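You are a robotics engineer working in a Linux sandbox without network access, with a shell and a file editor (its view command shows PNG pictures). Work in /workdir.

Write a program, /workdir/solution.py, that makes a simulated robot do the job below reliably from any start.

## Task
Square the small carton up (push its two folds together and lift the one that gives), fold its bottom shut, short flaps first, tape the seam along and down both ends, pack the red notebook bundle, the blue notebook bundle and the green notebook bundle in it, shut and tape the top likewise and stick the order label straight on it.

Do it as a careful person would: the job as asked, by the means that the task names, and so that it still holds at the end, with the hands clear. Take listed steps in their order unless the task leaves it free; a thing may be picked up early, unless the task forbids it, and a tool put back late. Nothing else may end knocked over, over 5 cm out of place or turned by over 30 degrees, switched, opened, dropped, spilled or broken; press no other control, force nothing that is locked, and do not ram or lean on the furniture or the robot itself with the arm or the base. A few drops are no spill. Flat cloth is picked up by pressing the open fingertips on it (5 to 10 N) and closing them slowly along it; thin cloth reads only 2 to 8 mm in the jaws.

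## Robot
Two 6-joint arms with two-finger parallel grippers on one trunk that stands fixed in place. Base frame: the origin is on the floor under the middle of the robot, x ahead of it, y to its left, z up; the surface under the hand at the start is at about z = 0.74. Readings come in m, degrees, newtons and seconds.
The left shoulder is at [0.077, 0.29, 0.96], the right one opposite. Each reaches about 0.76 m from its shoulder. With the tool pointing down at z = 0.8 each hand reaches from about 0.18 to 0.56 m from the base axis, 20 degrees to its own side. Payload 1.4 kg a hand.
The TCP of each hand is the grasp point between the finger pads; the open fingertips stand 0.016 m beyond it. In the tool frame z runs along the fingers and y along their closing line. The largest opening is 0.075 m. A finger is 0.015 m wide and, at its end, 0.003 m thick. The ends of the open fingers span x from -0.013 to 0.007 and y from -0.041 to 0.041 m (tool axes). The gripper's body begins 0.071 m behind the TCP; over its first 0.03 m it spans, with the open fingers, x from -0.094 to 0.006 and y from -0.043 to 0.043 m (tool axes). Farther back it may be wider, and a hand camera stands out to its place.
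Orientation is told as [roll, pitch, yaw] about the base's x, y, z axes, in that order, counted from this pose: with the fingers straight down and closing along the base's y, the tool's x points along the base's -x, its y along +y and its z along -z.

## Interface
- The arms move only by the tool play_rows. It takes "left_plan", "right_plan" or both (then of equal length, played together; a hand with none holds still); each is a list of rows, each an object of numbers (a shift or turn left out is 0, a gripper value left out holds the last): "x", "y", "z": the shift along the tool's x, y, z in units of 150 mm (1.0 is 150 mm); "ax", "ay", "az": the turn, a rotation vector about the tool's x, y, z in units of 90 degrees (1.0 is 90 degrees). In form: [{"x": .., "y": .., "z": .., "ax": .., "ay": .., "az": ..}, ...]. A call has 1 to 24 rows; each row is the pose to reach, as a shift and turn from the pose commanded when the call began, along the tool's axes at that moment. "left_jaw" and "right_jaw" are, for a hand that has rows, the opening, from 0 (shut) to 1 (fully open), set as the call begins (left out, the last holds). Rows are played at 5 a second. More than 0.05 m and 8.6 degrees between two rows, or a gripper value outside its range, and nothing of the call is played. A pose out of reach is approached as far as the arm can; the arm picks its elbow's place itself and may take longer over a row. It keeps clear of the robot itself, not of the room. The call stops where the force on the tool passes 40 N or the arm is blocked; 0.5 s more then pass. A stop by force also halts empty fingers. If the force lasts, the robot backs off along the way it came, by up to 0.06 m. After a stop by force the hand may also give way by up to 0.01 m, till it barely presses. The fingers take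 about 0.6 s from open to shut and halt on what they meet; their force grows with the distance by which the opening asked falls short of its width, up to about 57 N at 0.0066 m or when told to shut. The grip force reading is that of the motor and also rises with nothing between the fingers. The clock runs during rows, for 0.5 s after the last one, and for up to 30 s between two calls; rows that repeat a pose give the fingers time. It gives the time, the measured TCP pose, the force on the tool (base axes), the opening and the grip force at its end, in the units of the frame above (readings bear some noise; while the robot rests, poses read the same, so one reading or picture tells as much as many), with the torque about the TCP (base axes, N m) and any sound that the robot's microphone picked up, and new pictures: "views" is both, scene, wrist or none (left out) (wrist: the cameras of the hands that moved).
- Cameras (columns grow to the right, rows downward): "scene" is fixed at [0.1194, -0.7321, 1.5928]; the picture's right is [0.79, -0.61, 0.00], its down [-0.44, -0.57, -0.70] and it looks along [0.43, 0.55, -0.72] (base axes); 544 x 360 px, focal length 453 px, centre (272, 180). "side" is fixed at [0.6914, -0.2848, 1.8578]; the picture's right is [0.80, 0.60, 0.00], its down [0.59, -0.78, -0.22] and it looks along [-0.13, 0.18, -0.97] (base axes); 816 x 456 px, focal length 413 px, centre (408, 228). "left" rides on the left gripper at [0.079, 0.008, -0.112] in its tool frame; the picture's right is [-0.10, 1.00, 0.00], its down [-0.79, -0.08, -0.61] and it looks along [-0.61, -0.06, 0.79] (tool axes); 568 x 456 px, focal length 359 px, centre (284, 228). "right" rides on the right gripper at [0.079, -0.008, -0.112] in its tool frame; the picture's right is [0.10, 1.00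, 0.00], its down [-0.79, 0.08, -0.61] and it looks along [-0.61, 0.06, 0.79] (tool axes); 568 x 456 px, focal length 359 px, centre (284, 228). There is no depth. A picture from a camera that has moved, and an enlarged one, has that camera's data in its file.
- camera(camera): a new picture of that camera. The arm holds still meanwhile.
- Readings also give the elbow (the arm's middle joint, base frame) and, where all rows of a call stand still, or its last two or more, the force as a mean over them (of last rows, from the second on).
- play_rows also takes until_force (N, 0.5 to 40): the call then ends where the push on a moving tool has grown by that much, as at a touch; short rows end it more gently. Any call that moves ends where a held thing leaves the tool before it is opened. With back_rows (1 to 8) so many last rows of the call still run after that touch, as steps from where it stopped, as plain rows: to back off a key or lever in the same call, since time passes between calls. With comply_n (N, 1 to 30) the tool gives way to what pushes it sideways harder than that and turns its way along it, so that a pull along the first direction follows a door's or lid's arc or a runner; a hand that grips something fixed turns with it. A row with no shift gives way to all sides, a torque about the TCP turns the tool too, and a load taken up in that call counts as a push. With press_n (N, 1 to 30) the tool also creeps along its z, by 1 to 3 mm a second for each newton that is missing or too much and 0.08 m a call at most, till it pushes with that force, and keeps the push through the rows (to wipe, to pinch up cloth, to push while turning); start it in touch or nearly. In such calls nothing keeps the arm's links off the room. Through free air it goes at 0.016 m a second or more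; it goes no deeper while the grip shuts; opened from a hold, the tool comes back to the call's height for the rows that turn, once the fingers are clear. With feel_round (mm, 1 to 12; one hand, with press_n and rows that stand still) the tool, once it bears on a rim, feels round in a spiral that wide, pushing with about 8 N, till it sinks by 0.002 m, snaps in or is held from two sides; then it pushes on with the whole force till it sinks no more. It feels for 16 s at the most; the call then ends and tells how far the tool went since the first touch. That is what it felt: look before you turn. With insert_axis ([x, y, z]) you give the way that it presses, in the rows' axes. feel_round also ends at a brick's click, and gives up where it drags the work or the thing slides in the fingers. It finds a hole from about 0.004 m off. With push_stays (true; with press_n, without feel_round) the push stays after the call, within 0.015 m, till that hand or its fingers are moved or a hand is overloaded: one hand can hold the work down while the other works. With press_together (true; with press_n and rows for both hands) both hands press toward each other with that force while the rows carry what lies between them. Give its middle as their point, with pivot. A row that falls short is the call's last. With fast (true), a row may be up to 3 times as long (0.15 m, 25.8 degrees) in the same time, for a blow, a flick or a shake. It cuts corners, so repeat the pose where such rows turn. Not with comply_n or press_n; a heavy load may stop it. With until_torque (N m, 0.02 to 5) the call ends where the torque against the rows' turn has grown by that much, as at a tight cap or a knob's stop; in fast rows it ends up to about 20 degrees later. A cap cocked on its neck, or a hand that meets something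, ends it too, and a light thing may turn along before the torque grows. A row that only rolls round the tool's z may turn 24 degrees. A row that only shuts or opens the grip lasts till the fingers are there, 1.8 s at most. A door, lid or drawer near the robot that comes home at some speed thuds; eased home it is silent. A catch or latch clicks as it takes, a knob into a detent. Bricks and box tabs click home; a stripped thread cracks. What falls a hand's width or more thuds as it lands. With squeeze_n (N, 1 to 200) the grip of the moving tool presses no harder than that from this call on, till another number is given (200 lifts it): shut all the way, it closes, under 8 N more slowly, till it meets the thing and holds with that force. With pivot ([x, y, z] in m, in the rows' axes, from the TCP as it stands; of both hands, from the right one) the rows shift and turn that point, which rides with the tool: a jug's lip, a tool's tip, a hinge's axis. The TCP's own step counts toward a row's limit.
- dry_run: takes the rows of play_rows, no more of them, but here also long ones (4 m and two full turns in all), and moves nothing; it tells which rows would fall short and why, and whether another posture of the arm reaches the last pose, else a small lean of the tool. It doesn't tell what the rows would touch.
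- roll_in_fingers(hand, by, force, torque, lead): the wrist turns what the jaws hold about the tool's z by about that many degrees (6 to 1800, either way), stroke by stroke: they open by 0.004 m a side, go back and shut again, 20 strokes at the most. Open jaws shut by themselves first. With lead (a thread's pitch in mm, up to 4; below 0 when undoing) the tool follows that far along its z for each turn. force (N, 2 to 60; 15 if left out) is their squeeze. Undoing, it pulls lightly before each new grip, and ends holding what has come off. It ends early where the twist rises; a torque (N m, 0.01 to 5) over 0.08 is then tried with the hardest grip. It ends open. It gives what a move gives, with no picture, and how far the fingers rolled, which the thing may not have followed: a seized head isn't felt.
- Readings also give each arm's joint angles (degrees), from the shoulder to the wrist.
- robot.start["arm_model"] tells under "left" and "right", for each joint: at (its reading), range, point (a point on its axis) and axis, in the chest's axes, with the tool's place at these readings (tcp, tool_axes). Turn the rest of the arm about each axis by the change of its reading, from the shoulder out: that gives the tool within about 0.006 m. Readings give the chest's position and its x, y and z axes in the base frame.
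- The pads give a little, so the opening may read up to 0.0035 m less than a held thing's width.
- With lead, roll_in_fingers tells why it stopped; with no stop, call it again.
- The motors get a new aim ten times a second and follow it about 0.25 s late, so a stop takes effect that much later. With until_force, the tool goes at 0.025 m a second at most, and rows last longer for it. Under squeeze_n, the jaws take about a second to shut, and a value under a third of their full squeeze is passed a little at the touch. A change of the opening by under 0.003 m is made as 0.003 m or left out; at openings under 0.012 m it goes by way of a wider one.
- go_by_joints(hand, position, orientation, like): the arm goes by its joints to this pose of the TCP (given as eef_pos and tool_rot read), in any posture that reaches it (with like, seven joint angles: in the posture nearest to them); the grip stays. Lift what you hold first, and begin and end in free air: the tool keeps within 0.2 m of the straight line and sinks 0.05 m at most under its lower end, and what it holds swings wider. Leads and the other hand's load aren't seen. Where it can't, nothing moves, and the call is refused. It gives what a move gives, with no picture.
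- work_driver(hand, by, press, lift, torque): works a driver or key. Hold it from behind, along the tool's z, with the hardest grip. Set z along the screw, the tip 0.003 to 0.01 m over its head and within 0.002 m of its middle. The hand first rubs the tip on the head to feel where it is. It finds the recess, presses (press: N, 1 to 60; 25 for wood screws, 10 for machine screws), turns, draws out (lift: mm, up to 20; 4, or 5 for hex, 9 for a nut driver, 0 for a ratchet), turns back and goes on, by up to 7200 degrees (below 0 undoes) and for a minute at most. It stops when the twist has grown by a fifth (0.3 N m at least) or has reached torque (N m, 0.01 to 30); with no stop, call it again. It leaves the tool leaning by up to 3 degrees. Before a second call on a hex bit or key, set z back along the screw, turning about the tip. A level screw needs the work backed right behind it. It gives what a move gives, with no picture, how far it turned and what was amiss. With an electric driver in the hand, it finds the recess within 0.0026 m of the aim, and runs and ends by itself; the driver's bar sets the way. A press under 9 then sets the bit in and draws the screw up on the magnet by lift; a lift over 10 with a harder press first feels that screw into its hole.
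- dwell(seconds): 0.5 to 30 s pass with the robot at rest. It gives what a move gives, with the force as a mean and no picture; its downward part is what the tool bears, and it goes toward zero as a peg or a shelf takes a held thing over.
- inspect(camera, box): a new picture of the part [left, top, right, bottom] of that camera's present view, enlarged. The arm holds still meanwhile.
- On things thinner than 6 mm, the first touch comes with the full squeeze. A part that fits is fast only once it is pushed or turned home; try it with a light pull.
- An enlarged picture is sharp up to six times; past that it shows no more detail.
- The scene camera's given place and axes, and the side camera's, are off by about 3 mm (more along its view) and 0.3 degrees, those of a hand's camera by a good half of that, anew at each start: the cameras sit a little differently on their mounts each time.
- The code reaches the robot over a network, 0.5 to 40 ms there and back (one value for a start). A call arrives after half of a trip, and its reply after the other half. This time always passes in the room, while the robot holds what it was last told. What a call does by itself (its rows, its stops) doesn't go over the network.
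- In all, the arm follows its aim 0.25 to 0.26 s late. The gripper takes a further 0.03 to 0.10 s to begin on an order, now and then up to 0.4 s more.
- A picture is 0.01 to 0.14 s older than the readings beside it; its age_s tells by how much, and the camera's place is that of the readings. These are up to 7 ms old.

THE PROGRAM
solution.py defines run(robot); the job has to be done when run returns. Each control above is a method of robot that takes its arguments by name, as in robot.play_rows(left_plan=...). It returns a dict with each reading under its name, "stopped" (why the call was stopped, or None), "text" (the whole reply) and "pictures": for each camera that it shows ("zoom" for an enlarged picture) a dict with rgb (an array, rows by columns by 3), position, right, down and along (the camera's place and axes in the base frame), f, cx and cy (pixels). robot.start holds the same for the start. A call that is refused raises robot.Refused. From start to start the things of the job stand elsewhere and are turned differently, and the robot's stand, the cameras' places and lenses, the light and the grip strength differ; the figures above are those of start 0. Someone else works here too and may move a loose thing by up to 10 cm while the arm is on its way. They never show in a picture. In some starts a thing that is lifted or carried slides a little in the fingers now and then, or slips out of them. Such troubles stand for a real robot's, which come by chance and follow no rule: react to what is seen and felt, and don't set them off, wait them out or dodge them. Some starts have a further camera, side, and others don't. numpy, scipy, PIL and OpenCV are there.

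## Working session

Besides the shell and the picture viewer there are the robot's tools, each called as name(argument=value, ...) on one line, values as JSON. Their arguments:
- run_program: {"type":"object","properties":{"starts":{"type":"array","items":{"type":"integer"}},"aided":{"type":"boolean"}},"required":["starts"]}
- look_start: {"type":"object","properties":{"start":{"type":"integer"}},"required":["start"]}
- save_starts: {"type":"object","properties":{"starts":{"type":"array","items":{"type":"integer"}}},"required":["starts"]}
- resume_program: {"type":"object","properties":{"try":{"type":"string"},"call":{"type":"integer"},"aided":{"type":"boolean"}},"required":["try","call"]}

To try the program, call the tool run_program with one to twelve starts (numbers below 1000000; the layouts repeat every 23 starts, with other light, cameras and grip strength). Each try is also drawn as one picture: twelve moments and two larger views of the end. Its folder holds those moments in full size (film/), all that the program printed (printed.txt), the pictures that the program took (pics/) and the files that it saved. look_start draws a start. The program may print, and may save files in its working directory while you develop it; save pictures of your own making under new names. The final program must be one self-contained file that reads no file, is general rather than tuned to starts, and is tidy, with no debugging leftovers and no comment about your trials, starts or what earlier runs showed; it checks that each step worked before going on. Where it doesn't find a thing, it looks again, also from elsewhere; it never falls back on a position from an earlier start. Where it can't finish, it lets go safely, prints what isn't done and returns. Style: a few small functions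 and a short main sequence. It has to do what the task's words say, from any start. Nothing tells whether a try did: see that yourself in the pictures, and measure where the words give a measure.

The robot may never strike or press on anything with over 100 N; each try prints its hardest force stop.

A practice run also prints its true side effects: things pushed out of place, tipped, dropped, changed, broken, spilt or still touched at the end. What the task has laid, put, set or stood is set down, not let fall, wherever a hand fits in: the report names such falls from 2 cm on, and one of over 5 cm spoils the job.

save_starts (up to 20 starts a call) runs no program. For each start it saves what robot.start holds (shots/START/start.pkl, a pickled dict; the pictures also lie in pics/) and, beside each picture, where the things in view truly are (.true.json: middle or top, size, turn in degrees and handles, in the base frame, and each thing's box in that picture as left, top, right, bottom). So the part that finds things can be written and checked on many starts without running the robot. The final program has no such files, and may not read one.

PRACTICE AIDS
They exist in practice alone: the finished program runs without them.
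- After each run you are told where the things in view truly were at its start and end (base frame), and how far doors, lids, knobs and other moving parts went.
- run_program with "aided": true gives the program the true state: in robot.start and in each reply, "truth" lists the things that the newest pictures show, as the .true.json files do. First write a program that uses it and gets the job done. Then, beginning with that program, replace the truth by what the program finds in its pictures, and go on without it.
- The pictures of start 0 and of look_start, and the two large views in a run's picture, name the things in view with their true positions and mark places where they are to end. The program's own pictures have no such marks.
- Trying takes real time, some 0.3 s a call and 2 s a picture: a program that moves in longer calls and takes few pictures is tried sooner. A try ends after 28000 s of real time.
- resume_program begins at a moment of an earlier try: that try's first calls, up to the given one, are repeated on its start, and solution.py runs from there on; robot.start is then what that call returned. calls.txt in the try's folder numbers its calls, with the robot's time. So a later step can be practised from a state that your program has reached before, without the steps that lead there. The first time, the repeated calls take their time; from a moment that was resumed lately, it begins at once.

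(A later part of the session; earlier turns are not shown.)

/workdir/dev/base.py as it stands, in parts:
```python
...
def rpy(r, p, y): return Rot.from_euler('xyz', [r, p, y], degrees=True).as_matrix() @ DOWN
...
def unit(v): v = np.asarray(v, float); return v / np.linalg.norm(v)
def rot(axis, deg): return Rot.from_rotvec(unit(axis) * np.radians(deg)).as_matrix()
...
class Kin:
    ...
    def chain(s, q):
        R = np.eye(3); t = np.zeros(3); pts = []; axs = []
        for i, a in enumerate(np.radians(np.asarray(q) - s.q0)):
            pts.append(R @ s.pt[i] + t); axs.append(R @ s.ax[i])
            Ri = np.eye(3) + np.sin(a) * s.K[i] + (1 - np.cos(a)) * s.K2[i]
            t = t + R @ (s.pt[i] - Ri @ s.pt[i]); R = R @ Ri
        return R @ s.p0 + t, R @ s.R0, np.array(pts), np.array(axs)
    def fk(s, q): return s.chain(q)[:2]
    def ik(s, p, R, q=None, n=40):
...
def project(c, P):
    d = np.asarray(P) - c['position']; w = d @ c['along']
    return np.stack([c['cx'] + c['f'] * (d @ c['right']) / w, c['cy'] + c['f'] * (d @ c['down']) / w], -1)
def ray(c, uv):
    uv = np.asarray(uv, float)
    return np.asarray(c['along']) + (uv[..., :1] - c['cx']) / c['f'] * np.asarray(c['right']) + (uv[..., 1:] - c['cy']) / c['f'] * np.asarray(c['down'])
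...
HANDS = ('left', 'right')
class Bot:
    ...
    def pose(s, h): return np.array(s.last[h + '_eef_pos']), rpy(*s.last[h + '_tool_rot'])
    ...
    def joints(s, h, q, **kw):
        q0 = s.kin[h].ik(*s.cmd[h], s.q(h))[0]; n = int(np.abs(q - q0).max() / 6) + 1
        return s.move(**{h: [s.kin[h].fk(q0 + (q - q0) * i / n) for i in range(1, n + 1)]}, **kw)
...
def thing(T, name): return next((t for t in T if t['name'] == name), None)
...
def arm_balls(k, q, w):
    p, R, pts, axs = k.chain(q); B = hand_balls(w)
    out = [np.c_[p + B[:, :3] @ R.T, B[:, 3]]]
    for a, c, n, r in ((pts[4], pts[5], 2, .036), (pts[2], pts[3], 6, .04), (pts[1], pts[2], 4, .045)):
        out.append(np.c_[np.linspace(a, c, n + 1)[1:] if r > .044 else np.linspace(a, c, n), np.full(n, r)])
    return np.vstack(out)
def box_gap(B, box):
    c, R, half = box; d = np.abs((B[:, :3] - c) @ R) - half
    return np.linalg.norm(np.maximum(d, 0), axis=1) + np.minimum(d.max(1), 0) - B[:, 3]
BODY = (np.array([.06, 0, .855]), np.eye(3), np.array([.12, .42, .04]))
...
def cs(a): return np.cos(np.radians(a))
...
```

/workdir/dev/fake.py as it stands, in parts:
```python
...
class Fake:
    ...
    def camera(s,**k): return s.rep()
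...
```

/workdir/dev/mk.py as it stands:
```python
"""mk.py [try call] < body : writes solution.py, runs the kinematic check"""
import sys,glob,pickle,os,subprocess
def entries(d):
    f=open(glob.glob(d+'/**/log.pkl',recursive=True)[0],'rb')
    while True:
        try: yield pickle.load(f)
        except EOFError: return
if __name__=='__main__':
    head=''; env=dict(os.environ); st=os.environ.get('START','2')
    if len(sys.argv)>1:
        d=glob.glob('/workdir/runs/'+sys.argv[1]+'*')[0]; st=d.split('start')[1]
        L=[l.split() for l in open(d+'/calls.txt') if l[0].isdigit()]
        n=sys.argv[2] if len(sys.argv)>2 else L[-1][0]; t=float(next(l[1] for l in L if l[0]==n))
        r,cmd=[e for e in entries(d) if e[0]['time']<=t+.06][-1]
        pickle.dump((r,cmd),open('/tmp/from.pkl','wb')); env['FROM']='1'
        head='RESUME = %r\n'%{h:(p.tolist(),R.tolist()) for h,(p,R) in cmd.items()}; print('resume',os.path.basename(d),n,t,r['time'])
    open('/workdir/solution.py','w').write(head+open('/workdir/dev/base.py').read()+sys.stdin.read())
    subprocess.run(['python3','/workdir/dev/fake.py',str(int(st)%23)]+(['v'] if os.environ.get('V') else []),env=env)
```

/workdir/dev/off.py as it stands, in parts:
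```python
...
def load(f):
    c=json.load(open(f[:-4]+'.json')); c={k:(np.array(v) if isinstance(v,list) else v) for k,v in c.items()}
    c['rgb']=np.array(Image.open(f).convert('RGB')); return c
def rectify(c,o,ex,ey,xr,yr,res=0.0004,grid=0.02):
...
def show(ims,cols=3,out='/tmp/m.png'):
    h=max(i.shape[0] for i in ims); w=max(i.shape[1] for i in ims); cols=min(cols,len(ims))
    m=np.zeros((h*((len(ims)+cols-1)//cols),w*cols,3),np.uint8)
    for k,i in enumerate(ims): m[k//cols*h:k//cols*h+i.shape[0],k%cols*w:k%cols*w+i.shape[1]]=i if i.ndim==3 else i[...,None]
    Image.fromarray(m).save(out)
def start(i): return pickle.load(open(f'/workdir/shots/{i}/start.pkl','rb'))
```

```bash
cd /workdir && cat > /tmp/s.py <<'E'
import sys; sys.path.insert(0,'dev')
from off import *
np.set_printoptions(precision=2)
for n in (2,5):
  D=pickle.load(open(f'runs/049_start{n}/fr.pkl','rb'))
  for h in HANDS:
    d=[x for x in D if x[0]==h]; dq=np.array([x[2]-x[1] for x in d]); e=np.array([x[2]-x[3] for x in d]); qe=np.array([x[4]-x[3] for x in d])
    k=Kin(start(n),h); tau=[]
    for x in d:
        p,R,pts,axs=k.chain(x[3]); tau.append(np.cross(axs,p-pts)@x[6]+axs@np.array(x[7]))
    tau=np.array(tau); out=[]
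    for j in range(6):
        m=np.abs(dq[:,j])>3; A=np.c_[np.sign(dq[m,j]),np.ones(m.sum())]; c=np.linalg.lstsq(A,e[m,j],rcond=None)[0]
        kk=np.polyfit(np.radians(e[:,j]),-tau[:,j],1)
        out.append((c[0],c[1],np.std(e[m,j]-A@c),kk[0],kk[1],np.std(np.polyval(kk,np.radians(e[:,j]))+tau[:,j])))
    out=np.array(out).T
    print(n,h,'fric',out[0],'bias',out[1],'res',out[2],'\n   K',out[3],'t0',out[4],'res',out[5],'q-ik',qe.mean(0),qe.std(0))
E
python3 /tmp/s.py
```

```text
2 left fric [0.3  0.63 0.61 0.68 0.54 0.41] bias [ 0.09 -0.01 -0.16 -0.09  0.11  0.06] res [0.11 0.14 0.13 0.24 0.11 0.16] 
   K [ 48.31   7.41 107.15 -20.95   0.33   3.02] t0 [ 0.05 -0.21 -0.02 -0.2  -0.05 -0.  ] res [0.32 0.72 0.89 0.88 0.15 0.06] q-ik [ 0.01  0.02  0.01 -0.01  0.02  0.02] [0.04 0.05 0.06 0.07 0.06 0.04]
2 right fric [0.38 0.45 0.53 0.69 0.47 0.38] bias [-0.07 -0.09  0.1  -0.23 -0.07  0.  ] res [0.07 0.1  0.18 0.19 0.17 0.11] 
   K [ 39.75  -4.48 120.23  18.99   3.53   5.15] t0 [ 0.09 -0.13 -0.58  0.02 -0.01 -0.02] res [0.36 0.75 1.15 0.99 0.16 0.07] q-ik [-0.   -0.    0.04 -0.02 -0.01 -0.01] [0.03 0.05 0.06 0.05 0.05 0.04]
5 left fric [0.28 0.61 0.64 0.79 0.54 0.35] bias [ 0.    0.02 -0.   -0.18 -0.06 -0.01] res [0.17 0.22 0.29 0.32 0.16 0.15] 
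   K [ 53.23  10.82  86.96 -16.63   3.43   7.13] t0 [ 0.02 -0.27 -0.35 -0.25 -0.01 -0.01] res [0.33 0.7  1.05 0.87 0.16 0.08] q-ik [ 0.03 -0.    0.   -0.01  0.02  0.02] [0.04 0.04 0.05 0.06 0.05 0.05]
5 right fric [0.18 0.7  0.5  0.73 0.5  0.41] bias [-0.13 -0.03  0.06 -0.09 -0.07  0.02] res [0.19 0.2  0.34 0.3  0.17 0.2 ] 
   K [30.46 -7.72 74.24 -6.83 11.24  1.92] t0 [ 0.07 -0.05  0.02  0.11  0.02  0.  ] res [0.31 0.54 0.96 0.74 0.12 0.05] q-ik [-0.03  0.01  0.03 -0.03 -0.03 -0.03] [0.04 0.05 0.07 0.06 0.05 0.04]
```

```bash
cd /workdir
cat > /tmp/b.py <<'E'
def run(robot):
    b = Bot(robot); rng = np.random.default_rng(3); out = []; home = {h: b.q(h) for h in HANDS}
    for h, o in (('left', 'right'), ('right', 'left')):
        b.joints(o, np.array([-40, 0, 80, 60, 90, 0.])); n = 0; Q = []
        while len(Q) < 22:
            q = rng.uniform([-25, -35, 50, -35, 35, -110], [65, 50, 135, 85, 145, 110]); p, R, pts, _ = b.kin[h].chain(q)
            s = 1 if h == 'left' else -1; cam = p + R @ [.079, s * .008, -.112]; al = R @ [-.61, -s * .06, .79]; d = np.array([.44, -.12, .75]) - cam
            if .92 < p[2] < 1.1 and .28 < p[0] < .6 and -.5 < p[1] < .25 and unit(d) @ al > cs(17) and arm_balls(b.kin[h], q, .075)[:, 2].min() > .9 and box_gap(arm_balls(b.kin[h], q, .075), BODY).min() > .04: Q.append(q)
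        q = home[h]
        while Q:
            q = Q.pop(int(np.argmin([np.abs(x - q).max() for x in Q]))); b.joints(h, q); r = robot.camera(camera=h)
            out.append((h, b.q(h), b.pose(h), r['pictures'][h], r['truth'], q))
    import pickle; pickle.dump(out, open('cal.pkl', 'wb'))
E
cat /tmp/b.py | python3 dev/mk.py; rm -f cal.pkl fr.pkl; python3 -c "
import json; T=json.load(open('/workdir/shots/2/pics/000_right.true.json'))
for t in T['things'][:6]: print(t)
print({k:v for k,v in T.items() if k!='things'})"
```

```text
fake ok
{'name': 'small carton', 'centre': [0.435, -0.145, 0.742], 'size': [0.22, 0.111, 0.004], 'yaw': -90.0, 'tilt': 0, 'foot_top_z': [0.74, 0.743], 'box': [180, 146, 327, 231]}
{'name': 'notebook bundle', 'centre': [0.307, 0.012, 0.786], 'size': [0.044, 0.127, 0.093], 'yaw': 97.0, 'tilt': 0, 'foot_top_z': [0.74, 0.833], 'box': [358, 25, 446, 197]}
{'name': 'small carton inside', 'top': [0.385, -0.145, 0.823], 'size': [0.208, 0.148], 'yaw': -90.0}
{'name': 'notebook bundle', 'centre': [0.405, 0.132, 0.786], 'size': [0.044, 0.127, 0.093], 'yaw': -90.0, 'tilt': 0, 'foot_top_z': [0.74, 0.833], 'box': [430, 136, 545, 278]}
{'name': 'notebook bundle', 'centre': [0.492, 0.283, 0.786], 'size': [0.044, 0.127, 0.093], 'yaw': 27.0, 'tilt': 0, 'foot_top_z': [0.74, 0.833], 'box': [497, 232, 568, 319]}
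{'name': 'order label', 'centre': [0.59, 0.1, 0.815], 'size': [0.076, 0.114, 0.0], 'yaw': -90.0, 'tilt': 0, 'foot_top_z': [0.814, 0.816], 'box': [368, 332, 375, 347]}
{'time_s': 0.0}
```

```bash
cd /workdir && sed -i "s/^    import pickle; pickle.dump(out.*/    b.joints('right', np.array([-80, 0, 80, 60, 90, 0.])); Zm = [b.zoom(c, P, .22) for c in ('scene', 'side') for P in ((.44, -.22, .74), (.5, .12, .78), (.75, -.22, .85))]\n    import pickle; pickle.dump((out, Zm, robot.start), open('cal.pkl', 'wb'))/" /tmp/b.py && cat /tmp/b.py | python3 dev/mk.py; rm -f cal.pkl
```

```text
fake ok
```

run_program(starts=[2,25,48], aided=true)

```text
start 2: the program ran to its end; ended at 121 s after 103 calls; force stops 1, the hardest at 40 N; side effects: none; picture: runs/050_start2/film.png
truly, at the start (base frame, m): small carton middle [0.435, -0.145, 0.742], turned -90.0 degrees; notebook bundle middle [0.307, 0.012, 0.786], turned 97.0 degrees; small carton inside top [0.385, -0.145, 0.823], turned -90.0 degrees; notebook bundle middle [0.405, 0.132, 0.786], turned -90.0 degrees; notebook bundle middle [0.492, 0.283, 0.786], turned 27.0 degrees; order label middle [0.59, 0.1, 0.815], turned -90.0 degrees; small carton left bottom flap middle [0.343, -0.115, 0.748], turned to 0.0 degrees (shut 90.0, open 0.0); small carton front bottom flap middle [0.339, -0.145, 0.742], turned to 0.0 degrees (shut 90.0, open 0.0); small carton left wall middle [0.435, -0.115, 0.748], turned to 2.0 degrees (shut 90.0, open 0.0); small carton back bottom flap middle [0.339, -0.305, 0.751], turned to 0.0 degrees (shut 90.0, open 0.0); small carton left top flap middle [0.527, -0.115, 0.748], turned to 0.0 degrees (shut 90.0, open 0.0); small carton right bottom flap middle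 [0.343, -0.335, 0.745], turned to -0.0 degrees (shut 90.0, open 0.0); small carton back wall middle [0.435, -0.305, 0.751], turned to 178.0 degrees (shut 90.0, open 0.0); small carton front top flap middle [0.531, -0.145, 0.742], turned to 0.0 degrees (shut 90.0, open 0.0); label feeder middle [0.616, 0.1, 0.777], turned -90.0 degrees; small carton right wall middle [0.435, -0.335, 0.745], turned to 2.0 degrees (shut 90.0, open 0.0)
truly, at the end (base frame, m): small carton middle [0.435, -0.145, 0.742], turned -90.0 degrees; notebook bundle middle [0.307, 0.012, 0.786], turned 97.0 degrees; small carton inside top [0.385, -0.145, 0.823], turned -90.0 degrees; notebook bundle middle [0.405, 0.132, 0.786], turned -90.0 degrees; notebook bundle middle [0.492, 0.283, 0.786], turned 27.0 degrees; order label middle [0.59, 0.1, 0.815], turned -90.0 degrees; parts bin middle [0.22, 0.64, 1.093], turned 0.0 degrees
truly, parts that move: small carton left bottom flap turns from 90 (shut) to 0 (open) degrees: 0 at the start, 0 to 0 on the way, 0 at the end; small carton front bottom flap turns from 90 (shut) to 0 (open) degrees: 0 at the start, 0 to 0 on the way, 0 at the end; small carton left wall turns from 90 (shut) to 0 (open) degrees: 2 at the start, 2 to 2 on the way, 2 at the end; small carton back bottom flap turns from 90 (shut) to 0 (open) degrees: 0 at the start, 0 to 0 on the way, 0 at the end; small carton left top flap turns from 90 (shut) to 0 (open) degrees: 0 at the start, 0 to 0 on the way, 0 at the end; small carton right bottom flap turns from 90 (shut) to 0 (open) degrees: -0 at the start, -0 to -0 on the way, -0 at the end; small carton back wall turns from 90 (shut) to 0 (open) degrees: 178 at the start, 178 to 178 on the way, 178 at the end; small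 carton front top flap turns from 90 (shut) to 0 (open) degrees: 0 at the start, 0 to 0 on the way, 0 at the end
  NOTE the left forearm leant on something, up to 27 N 
  STOPPED stopped in row 12 (left hand): the force on the tool passed its limit at 40 N (the readings are from after the stop); the commanded pose is now the measured one
  NOTE the left forearm leant on something, up to 5 N

start 25: the program ran to its end; ended at 122 s after 103 calls; force stops 1, the hardest at 40 N; side effects: none; picture: runs/050_start25/film.png
truly, at the start (base frame, m): notebook bundle middle [0.307, 0.012, 0.786], turned 97.0 degrees; small carton inside top [0.385, -0.145, 0.823], turned -90.0 degrees; notebook bundle middle [0.405, 0.132, 0.786], turned -90.0 degrees; notebook bundle middle [0.492, 0.283, 0.786], turned 27.0 degrees; order label middle [0.59, 0.1, 0.815], turned -90.0 degrees; small carton left bottom flap middle [0.343, -0.115, 0.748], turned to 0.0 degrees (shut 90.0, open 0.0); small carton front bottom flap middle [0.339, -0.145, 0.742], turned to 0.0 degrees (shut 90.0, open 0.0); small carton left wall middle [0.435, -0.115, 0.748], turned to 2.0 degrees (shut 90.0, open 0.0); small carton back bottom flap middle [0.339, -0.305, 0.751], turned to 0.0 degrees (shut 90.0, open 0.0); small carton right bottom flap middle [0.342, -0.335, 0.745], turned to -0.0 degrees (shut 90.0, open 0.0); small carton left top flap middle [0.527, -0.115, 0.748], turned to 0.0 degrees (shut 90.0, open 0.0); small carton back wall middle [0.435, -0.305, 0.751], turned to 178.0 degrees (shut 90.0, open 0.0); small carton front top flap middle [0.531, -0.145, 0.742], turned to 0.0 degrees (shut 90.0, open 0.0); small carton right wall middle [0.435, -0.335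, 0.745], turned to 2.0 degrees (shut 90.0, open 0.0); small carton back top flap middle [0.531, -0.305, 0.751], turned to 0.0 degrees (shut 90.0, open 0.0); small carton right top flap middle [0.527, -0.335, 0.745], turned to -0.0 degrees (shut 90.0, open 0.0)
truly, at the end (base frame, m): small carton middle [0.435, -0.145, 0.742], turned -90.0 degrees; notebook bundle middle [0.307, 0.012, 0.786], turned 97.0 degrees; small carton inside top [0.385, -0.145, 0.823], turned -90.0 degrees; notebook bundle middle [0.405, 0.132, 0.786], turned -90.0 degrees; notebook bundle middle [0.492, 0.283, 0.786], turned 27.0 degrees; order label middle [0.59, 0.1, 0.815], turned -90.0 degrees; parts bin middle [0.22, 0.64, 1.093], turned 0.0 degrees
truly, parts that move: small carton left bottom flap turns from 90 (shut) to 0 (open) degrees: 0 at the start, 0 to 0 on the way, 0 at the end; small carton front bottom flap turns from 90 (shut) to 0 (open) degrees: 0 at the start, 0 to 0 on the way, 0 at the end; small carton left wall turns from 90 (shut) to 0 (open) degrees: 2 at the start, 2 to 2 on the way, 2 at the end; small carton back bottom flap turns from 90 (shut) to 0 (open) degrees: 0 at the start, 0 to 0 on the way, 0 at the end; small carton right bottom flap turns from 90 (shut) to 0 (open) degrees: -0 at the start, -0 to -0 on the way, -0 at the end; small carton left top flap turns from 90 (shut) to 0 (open) degrees: 0 at the start, 0 to 0 on the way, 0 at the end; small carton back wall turns from 90 (shut) to 0 (open) degrees: 178 at the start, 178 to 178 on the way, 178 at the end; small carton front top flap turns from 90 (shut) to 0 (open) degrees: 0 at the start, 0 to 0 on the way, 0 at the end
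  NOTE the left forearm leant on something, up to 26 N 
  STOPPED stopped in row 13 (left hand): the force on the tool passed its limit at 40 N (the readings are from after the stop); the commanded pose is now the measured one
  NOTE the left forearm leant on something, up to 5 N 
  NOTE the left forearm leant on something, up to 5 N 
  NOTE the left forearm leant on something, up to 4 N

start 48: the program ran to its end; ended at 119 s after 103 calls; force stops 1, the hardest at 40 N; side effects: none; picture: runs/050_start48/film.png
truly, at the start (base frame, m): small carton middle [0.435, -0.145, 0.742], turned -90.0 degrees; notebook bundle middle [0.307, 0.012, 0.786], turned 97.0 degrees; small carton inside top [0.385, -0.145, 0.823], turned -90.0 degrees; notebook bundle middle [0.405, 0.132, 0.786], turned -90.0 degrees; notebook bundle middle [0.492, 0.283, 0.786], turned 27.0 degrees; order label middle [0.59, 0.1, 0.815], turned -90.0 degrees; small carton left bottom flap middle [0.343, -0.115, 0.748], turned to 0.0 degrees (shut 90.0, open 0.0); small carton front bottom flap middle [0.339, -0.145, 0.742], turned to 0.0 degrees (shut 90.0, open 0.0); small carton left wall middle [0.435, -0.115, 0.748], turned to 2.0 degrees (shut 90.0, open 0.0); small carton back bottom flap middle [0.339, -0.305, 0.751], turned to 0.0 degrees (shut 90.0, open 0.0); small carton right bottom flap middle [0.342, -0.335, 0.745], turned to -0.0 degrees (shut 90.0, open 0.0); small carton left top flap middle [0.527, -0.115, 0.748], turned to 0.0 degrees (shut 90.0, open 0.0); small carton back wall middle [0.435, -0.305, 0.751], turned to 178.0 degrees (shut 90.0, open 0.0); small carton front top flap middle [0.531, -0.145, 0.742], turned to 0.0 degrees (shut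 90.0, open 0.0); label feeder middle [0.616, 0.1, 0.777], turned -90.0 degrees; small carton right wall middle [0.435, -0.335, 0.745], turned to 2.0 degrees (shut 90.0, open 0.0)
truly, at the end (base frame, m): small carton middle [0.435, -0.145, 0.742], turned -90.0 degrees; notebook bundle middle [0.307, 0.012, 0.786], turned 97.0 degrees; small carton inside top [0.385, -0.145, 0.823], turned -90.0 degrees; notebook bundle middle [0.405, 0.132, 0.786], turned -90.0 degrees; notebook bundle middle [0.492, 0.283, 0.786], turned 27.0 degrees; order label middle [0.59, 0.1, 0.815], turned -90.0 degrees; parts bin middle [0.22, 0.64, 1.093], turned 0.0 degrees
truly, parts that move: small carton left bottom flap turns from 90 (shut) to 0 (open) degrees: 0 at the start, 0 to 0 on the way, 0 at the end; small carton front bottom flap turns from 90 (shut) to 0 (open) degrees: 0 at the start, 0 to 0 on the way, 0 at the end; small carton left wall turns from 90 (shut) to 0 (open) degrees: 2 at the start, 2 to 2 on the way, 2 at the end; small carton back bottom flap turns from 90 (shut) to 0 (open) degrees: 0 at the start, 0 to 0 on the way, 0 at the end; small carton right bottom flap turns from 90 (shut) to 0 (open) degrees: -0 at the start, -0 to -0 on the way, -0 at the end; small carton left top flap turns from 90 (shut) to 0 (open) degrees: 0 at the start, 0 to 0 on the way, 0 at the end; small carton back wall turns from 90 (shut) to 0 (open) degrees: 178 at the start, 178 to 178 on the way, 178 at the end; small carton front top flap turns from 90 (shut) to 0 (open) degrees: 0 at the start, 0 to 0 on the way, 0 at the end
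  NOTE the left forearm leant on something, up to 29 N 
  STOPPED stopped in row 13 (left hand): the force on the tool passed its limit at 40 N (the readings are from after the stop); the commanded pose is now the measured one
  NOTE the left forearm leant on something, up to 5 N 
  NOTE the left forearm leant on something, up to 5 N 
  NOTE the left forearm leant on something, up to 4 N 
  NOTE the left forearm leant on something, up to 4 N 
  NOTE the left forearm leant on something, up to 4 N 
  NOTE the left forearm leant on something, up to 4 N 
  NOTE the left forearm leant on something, up to 4 N 
  NOTE the left forearm leant on something, up to 4 N
```

```bash
cd /workdir; cat > /tmp/s.py <<'E'
import sys; sys.path.insert(0,'dev')
from off import *
ims=[]
for n in (2,25,48):
    out,Zm,st=pickle.load(open(f'runs/050_start{n}/cal.pkl','rb'))
    print(n,{k:(np.round(c['position'],2),round(c['f'])) for k,c in st['pictures'].items()},[z['rgb'].shape for z in Zm])
    ims+= [cv2.resize(out[i][3]['rgb'],(340,273),interpolation=cv2.INTER_AREA) for i in (1,14,24,38)]
show(ims,4)
E
python3 /tmp/s.py
```

```text
2 {'scene': (array([ 0.11, -1.05,  1.71]), 494), 'right': (array([ 0.18, -0.09,  1.11]), 359), 'left': (array([0.22, 0.16, 1.11]), 359), 'side': (array([ 0.09, -0.27,  1.82]), 622)} [(360, 544, 3), (360, 544, 3), (360, 544, 3), (456, 816, 3), (456, 816, 3), (456, 816, 3)]
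25 {'scene': (array([ 0.27, -0.81,  1.49]), 400), 'right': (array([ 0.18, -0.11,  1.11]), 359), 'left': (array([0.16, 0.13, 1.14]), 359), 'side': (array([ 0.52, -0.03,  1.89]), 560)} [(360, 544, 3), (360, 544, 3), (360, 544, 3), (456, 816, 3), (456, 816, 3), (456, 816, 3)]
48 {'scene': (array([ 0.06, -0.78,  1.44]), 434), 'right': (array([ 0.18, -0.1 ,  1.11]), 359), 'left': (array([0.22, 0.15, 1.11]), 359), 'side': (array([0.58, 0.02, 1.87]), 626)} [(360, 544, 3), (360, 544, 3), (360, 544, 3), (456, 816, 3), (456, 816, 3), (456, 816, 3)]
```

View /tmp/m.png

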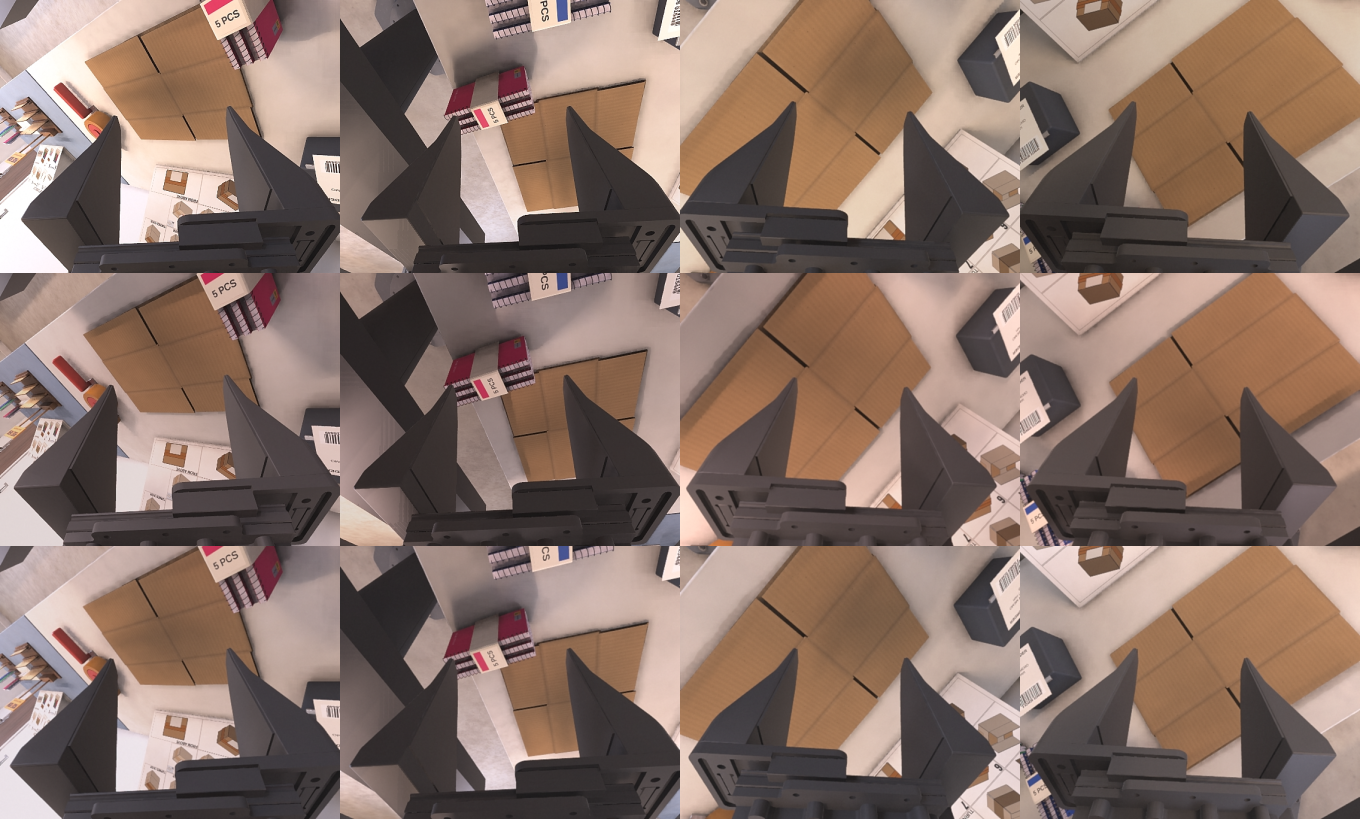

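```bash
cd /workdir && cat > /tmp/s.py <<'E'
import sys; sys.path.insert(0,'dev')
from off import *
ims=[]
for n in range(24):
    st=start(n); c=st['pictures']['side']
    ims.append(rectify(c,(0,0,.745),-Y,-X,(-.45,.85),(-.95,-.15),res=.0042,grid=0))
show(ims,5)
for n in (0,1,2,3,4,5,6,25):
    st=start(n)
    for h in HANDS:
        c=st['pictures'][h]; R=rpy(*st[h+'_tool_rot']); print(n,h,(R.T@(c['position']-np.array(st[h+'_eef_pos']))).round(3),(R.T@c['along']).round(2),(R.T@c['right']).round(2),end=' | ')
    print()
E
python3 /tmp/s.py
```

```text
0 left [ 0.079  0.008 -0.111] [-0.61 -0.06  0.79] [-0.1  1.   0. ] | 0 right [ 0.078 -0.008 -0.113] [-0.61  0.06  0.79] [ 0.1  1.  -0. ] | 
1 left [ 0.079  0.007 -0.111] [-0.61 -0.06  0.79] [-0.1  1.  -0. ] | 1 right [ 0.077 -0.007 -0.113] [-0.61  0.06  0.79] [ 0.1  1.  -0. ] | 
2 left [ 0.079  0.008 -0.111] [-0.61 -0.06  0.79] [-0.1  1.  -0. ] | 2 right [ 0.078 -0.007 -0.113] [-0.61  0.06  0.79] [ 0.1  1.  -0. ] | 
3 left [ 0.079  0.008 -0.111] [-0.61 -0.06  0.79] [-0.1  1.  -0. ] | 3 right [ 0.078 -0.007 -0.113] [-0.61  0.06  0.79] [ 0.1  1.  -0. ] | 
4 left [ 0.079  0.008 -0.111] [-0.61 -0.06  0.79] [-0.1  1.   0. ] | 4 right [ 0.078 -0.007 -0.113] [-0.61  0.06  0.79] [0.1 1.  0. ] | 
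5 left [ 0.079  0.008 -0.111] [-0.61 -0.06  0.79] [-0.1  1.   0. ] | 5 right [ 0.078 -0.007 -0.113] [-0.61  0.06  0.79] [0.1 1.  0. ] | 
6 left [ 0.079  0.008 -0.111] [-0.61 -0.06  0.79] [-0.1  1.  -0. ] | 6 right [ 0.078 -0.007 -0.113] [-0.61  0.06  0.79] [0.1 1.  0. ] | 
25 left [ 0.079  0.008 -0.111] [-0.61 -0.06  0.79] [-0.1  1.  -0. ] | 25 right [ 0.078 -0.008 -0.113] [-0.61  0.06  0.79] [ 0.1  1.  -0. ] | 
```

View /tmp/m.png

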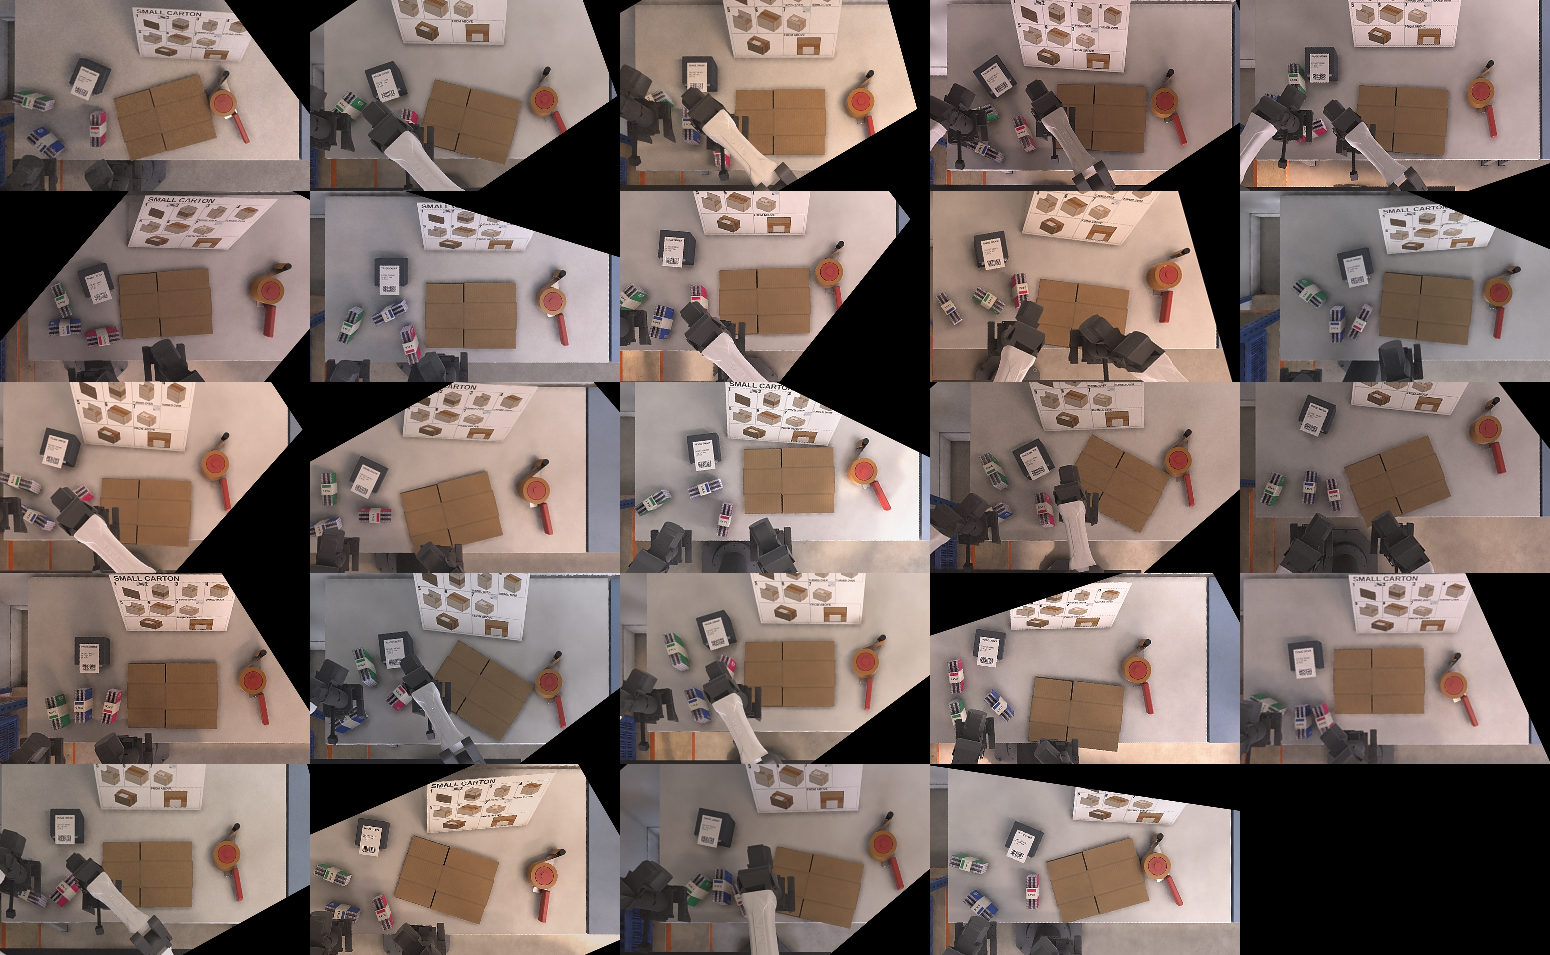

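```bash
cd /workdir && cat > /tmp/s.py <<'E'
import sys; sys.path.insert(0,'dev')
from off import *
np.set_printoptions(precision=2)
# colour statistics: card vs table
for cam in ('scene','side','right'):
  C=[];T=[]
  for n in list(range(26))+[46,47]:
    st=start(n); c=st['pictures'][cam]; tr=[t for f in glob.glob(f'shots/{n}/pics/*.true.json') for t in json.load(open(f))['things']]
    t=thing(tr,'small carton inside'); Q=rot(Z,t['yaw']+90); o=np.array([*t['top'][:2],.75])+Q@[.05,-.08,0]
    im=np.log(cv2.GaussianBlur(c['rgb'],(0,0),1).astype(float)+4)
    def samp(P):
        uv=project(c,P).round().astype(int); ok=(uv>=0).all(1)&(uv[:,0]<im.shape[1])&(uv[:,1]<im.shape[0]); v=im[uv[ok,1],uv[ok,0]]; return np.c_[v[:,0]-v[:,1],v[:,1]-v[:,2],v[:,1]]
    g=np.random.default_rng(0).uniform(-1,1,(500,3))
    C.append(np.percentile(samp(o+(g*[.12,.17,0])@Q.T),70,axis=0)); T.append(np.median(samp(o+(g*[.01,.2,0]+[.16,0,-.01])@Q.T),0))
  for nm,A in (('card',C),('table',T),('diff',np.array(C)-T)): A=np.array(A); print(cam,nm,A.min(0),np.median(A,0),A.max(0))
ims=[]
for n in (2,25,48):
    out,Zm,st=pickle.load(open(f'runs/050_start{n}/cal.pkl','rb'))
    for i in (1,24):
        v=np.log(cv2.GaussianBlur(out[i][3]['rgb'],(0,0),1).astype(float)+4)
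        ims+=[cv2.resize(np.clip(f*300+40,0,255).astype(np.uint8),(340,273),interpolation=cv2.INTER_AREA) for f in (v[...,0]-v[...,1],v[...,1]-v[...,2])]
show(ims,4)
E
python3 /tmp/s.py
```

```text
scene card [0.23 0.23 4.33] [0.29 0.29 4.56] [0.33 0.37 4.74]
scene table [ 0.06 -0.01  4.72] [0.12 0.05 4.97] [0.16 0.13 5.15]
scene diff [ 0.16  0.22 -0.47] [ 0.17  0.24 -0.39] [ 0.19  0.25 -0.22]
side card [0.2  0.23 4.33] [0.29 0.29 4.62] [0.35 0.4  4.8 ]
side table [ 0.04 -0.01  4.64] [0.12 0.06 4.98] [0.18 0.14 5.19]
side diff [ 0.16  0.21 -0.47] [ 0.17  0.24 -0.39] [ 0.19  0.26 -0.24]
right card [0.2  0.24 4.54] [0.3  0.32 4.8 ] [0.38 0.37 4.98]
right table [ 0.01 -0.01  4.51] [0.11 0.07 5.01] [0.35 0.31 5.36]
right diff [ 0.01  0.01 -0.45] [ 0.18  0.25 -0.25] [0.23 0.3  0.19]
```

View /tmp/m.png

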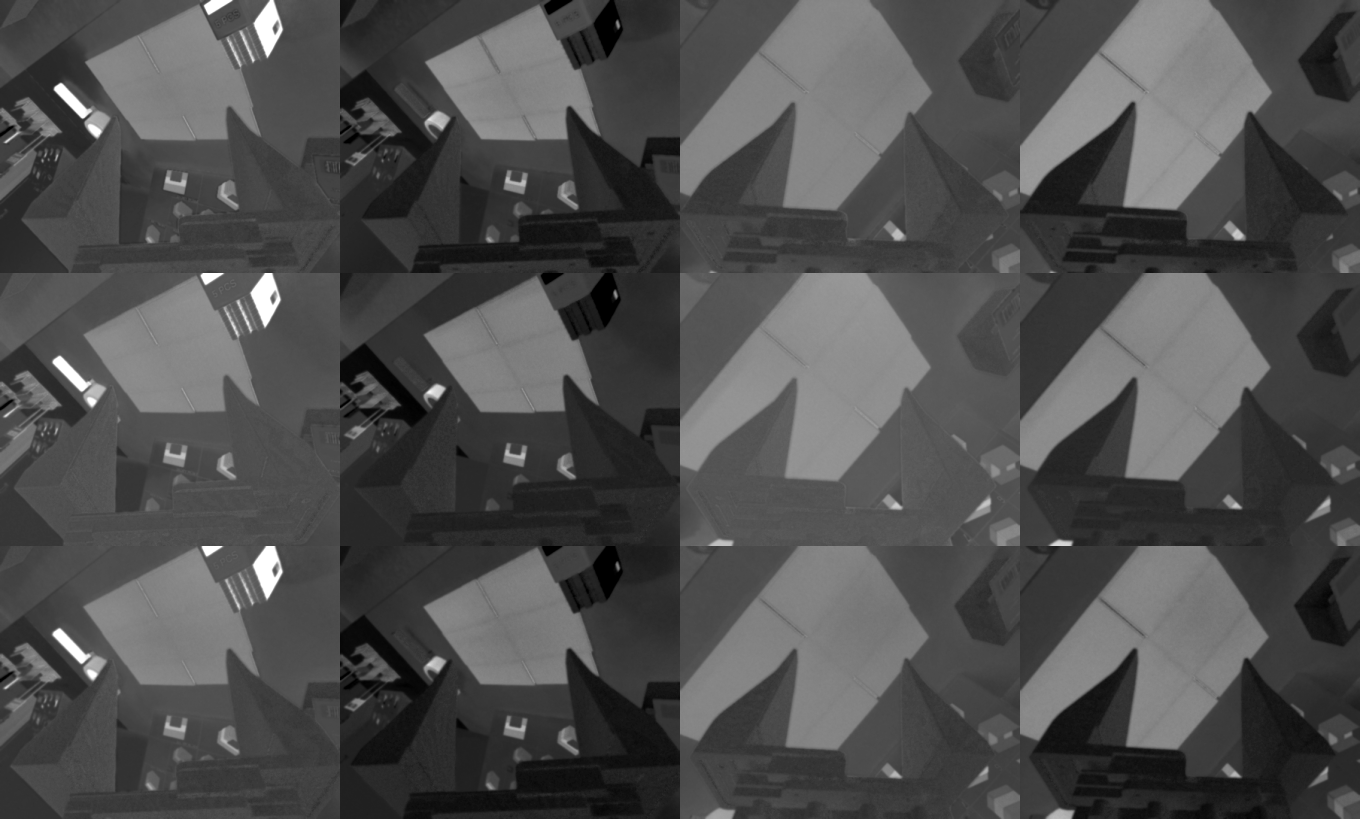

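```bash
cd /workdir; cat > /tmp/cal.py <<'E'
import sys; sys.path.insert(0,'/workdir/dev')
from off import *
from scipy.optimize import least_squares
from scipy import ndimage as ndi
np.set_printoptions(precision=2)
def chroma(c):
    v=np.log(cv2.GaussianBlur(c['rgb'].astype(np.float32),(0,0),1)+4); return np.dstack([v[...,0]-v[...,1],v[...,1]-v[...,2]]),v[...,1]
def outline(c,ref):
    ch,L=chroma(c); d=ch-ref; t=d@np.array([.17,.24])/.0865; o=d@np.array([.24,-.17])/.294
    card=(t>.5)&(t<1.7)&(np.abs(o)<.07); lab,n=ndi.label(ndi.binary_closing(card,iterations=3)); card=lab==1+np.argmax(np.bincount(lab.ravel())[1:])
    table=(np.abs(t)<.4)&(np.abs(o)<.05)&(L>np.median(L[card])-.25)
    other=ndi.binary_opening(~card&~table,iterations=3)
    edge=card&~ndi.binary_erosion(card)&ndi.binary_dilation(table,iterations=4)&~ndi.binary_dilation(other,iterations=8); edge[:6]=edge[-6:]=0; edge[:,:6]=edge[:,-6:]=0
    return np.argwhere(edge)[::4,::-1]+.5
def sdf(P):
    d=np.abs(P[:,:2]-[.435,-.225])-[.1355,.19]; return np.linalg.norm(np.maximum(d,0),axis=1)+np.minimum(d.max(1),0)
def resid(pos,rays):
    r=np.minimum(*[sdf(pos+rays*((z-pos[2])/rays[:,2:])) for z in (.741,.751)]); return r/((.745-pos[2])/rays[:,2])*359*np.abs(rays[:,2])**.5
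def gravity(k,q):
    p,R,pts,axs=k.chain(q); M=[(2,(pts[1]+pts[2])/2,1.3),(3,(pts[2]+pts[3])/2,1.0),(4,pts[4],.45),(5,pts[5],.4),(6,p+R@[-.03,0,-.1],.75)]
    return np.array([sum(np.cross(c-pts[j],[0,0,-9.81*m])@axs[j] for n,c,m in M if j<n) for j in range(6)])
def data(n,h):
    out,Zm,st=pickle.load(open(f'/workdir/runs/050_start{n}/cal.pkl','rb')); k=Kin(st,h); V=[]
    out=[o for o in out if o[0]==h]; ch=np.vstack([chroma(o[3])[0][::8,::8].reshape(-1,2) for o in out]); ref=np.median(ch[(ch[:,1]>.22)&(ch[:,1]<.45)],0)-[.17,.24]
    for _,q,(p,R),c,T,qc in out:
        uv=outline(c,ref); q=k.ik(p,R,q)[0]; V.append((q,R.T@(c['position']-p),ray(c,uv)@R,gravity(k,q),c,uv))
    return k,V
if __name__=='__main__':
  for n in (2,25,48):
    for h in HANDS:
        k,V=data(n,h); dq=np.sign(np.diff([k.q0]+[v[0] for v in V],axis=0))
        def res(x,mode):
            r=[]
            for (q,cp,rays,g,c,uv),s in zip(V,dq):
                p,R=k.fk(q+x[:6]+(mode>0)*x[6:12]*g+(mode>1)*x[12:18]*np.tanh(g/.05)+(mode>2)*x[24:30]*s); r.append(resid(p+R@(cp+x[18:21]*1e-3),rays@(R@Rot.from_rotvec(x[21:24],degrees=True).as_matrix()).T))
            return np.concatenate(r+[x[:18]*2,x[18:21]*4,x[21:24]*40,x[24:]*2])
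        x=np.zeros(30); print(n,h,'raw %.1f'%np.median(np.abs(res(x,0))))
        for mode in (0,1,2,3):
            for fs in (8,1.5): x=least_squares(res,x,args=(mode,),loss='soft_l1',f_scale=fs,max_nfev=15).x
            r=np.abs(res(x,mode)); print('  ',mode,'%.2f %.2f'%(np.median(r),np.percentile(r,80)),x[:6],*([x[6:12]] if mode else []),*([x[12:18]] if mode>1 else []),*([x[24:],x[18:21]] if mode>2 else []))
E
time python3 /tmp/cal.py
```

```text
2 left raw 4.8
   0 1.54 2.98 [-1.17  0.66 -0.59  0.3  -2.13  0.81]
   1 1.26 2.32 [-0.83 -0.69 -1.14 -0.08 -1.58  1.07] [-0.    0.13  0.15  0.41 -0.49  6.85]
   2 1.26 2.30 [-0.83 -0.37 -0.57 -0.14 -1.58  1.04] [ 0.    0.13  0.16  0.39 -0.4  12.91] [-0.   -0.37 -0.57  0.02 -0.02 -0.47]
   3 1.07 2.05 [-0.68 -0.   -1.    0.29 -1.38  1.23] [ 0.    0.15  0.09  0.56 -0.38 12.38] [-0.   -0.   -1.    0.23 -0.05 -0.47] [-0.21 -0.13 -0.04  0.11 -0.04 -0.07] [ 6.34  0.13 -9.61]
2 right raw 7.9
   0 1.10 2.35 [ 0.87 -2.32  1.88 -1.64  2.29  2.53]
   1 1.08 2.07 [ 0.83 -2.98  5.78 -1.31  2.26  2.69] [-0.    0.06 -0.82  1.29  0.69 -0.87]
   2 0.94 1.85 [ 0.85 -1.25  2.3  -1.84  2.31  2.75] [-0.    0.09 -0.59  0.88 -1.02  0.32] [-0.   -1.24  2.3   0.11  0.49  0.03]
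   3 0.88 1.79 [ 0.77 -1.37  2.4  -1.44  2.22  2.66] [-0.    0.12 -0.69  1.13 -0.48 -0.01] [ 0.   -1.37  2.39  0.01  0.37 -0.03] [-0.1  -0.    0.09 -0.   -0.05  0.05] [ 1.43 -2.14  2.55]
25 left raw 4.9
   0 1.30 2.85 [-1.14  0.53 -0.84  0.76 -2.12  0.61]
   1 1.21 2.27 [-0.83 -0.48 -0.65  0.35 -1.62  0.88] [-0.    0.11  0.    0.43 -0.58  4.46]
   2 1.19 2.28 [-0.81 -0.25 -0.31  0.21 -1.6   0.93] [-0.    0.11  0.    0.4  -0.54  0.58] [ 0.   -0.25 -0.31  0.12 -0.02  0.33]
   3 1.15 2.24 [-0.79  0.12 -0.33  0.49 -1.51  1.03] [ 0.    0.11 -0.16  0.6  -0.72  0.66] [-0.    0.12 -0.33  0.27  0.04  0.25] [-0.16 -0.14 -0.05  0.1   0.   -0.06] [  1.97   1.42 -10.94]
25 right raw 7.2
   0 1.51 2.92 [ 0.81 -1.27  0.54 -0.63  2.19  2.58]
   1 1.36 2.90 [ 0.77 -0.63  3.2  -0.32  2.15  2.66] [ 0.   -0.02 -0.64  0.93  0.15  9.17]
   2 1.33 2.61 [ 0.86 -0.26  1.05 -0.89  2.27  2.78] [ 0.    0.02 -0.38  0.67 -1.37  0.5 ] [-0.   -0.26  1.05 -0.01  0.48  0.55]
   3 1.24 2.28 [ 0.65 -0.33  2.09 -0.73  2.05  2.68] [-0.    0.01 -0.77  1.   -0.9   0.11] [ 0.   -0.33  2.09 -0.08  0.41  1.18] [-0.16  0.15  0.23  0.19 -0.09  0.54] [11.06  1.99 -3.67]
48 left raw 5.4
   0 1.40 2.66 [-1.23  0.5  -0.54  0.4  -2.25  0.66]
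   1 1.13 2.17 [-0.88 -0.39 -0.85  0.17 -1.68  0.92] [ 0.    0.1   0.06  0.38 -0.5   6.98]
   2 1.14 2.17 [-0.88 -0.19 -0.43  0.16 -1.69  0.91] [ 0.    0.1   0.06  0.38 -0.61  9.23] [ 0.   -0.19 -0.43  0.02  0.04 -0.18]
   3 1.07 1.98 [-0.82  0.14 -0.72  0.37 -1.62  1.  ] [-0.    0.1   0.02  0.46 -0.53  9.57] [ 0.    0.14 -0.72  0.14  0.02 -0.2 ] [-0.15 -0.07 -0.    0.07  0.   -0.07] [ 1.79  0.72 -6.93]
48 right raw 8.0
   0 1.26 2.46 [ 0.7  -1.79  1.05 -0.9   2.16  2.38]
   1 1.18 2.44 [ 0.68 -1.03  4.28 -0.61  2.13  2.56] [-0.   -0.03 -0.77  1.15  0.27  4.6 ]
   2 1.04 2.23 [ 0.62 -0.07  1.75 -0.87  2.08  2.58] [-0.   -0.03 -0.67  0.63 -1.06  0.95] [-0.   -0.07  1.75  0.23  0.29  0.52]
   3 0.95 1.99 [ 0.48 -0.43  2.4  -0.58  1.94  2.5 ] [-0.    0.03 -0.93  1.16 -0.36  0.27] [-0.   -0.43  2.41  0.05  0.19  0.57] [-0.13  0.07  0.21  0.11 -0.04  0.26] [ 8.23 -0.75 -3.56]
real	0m31.770s
user	0m56.209s
sys	0m0.228s
```

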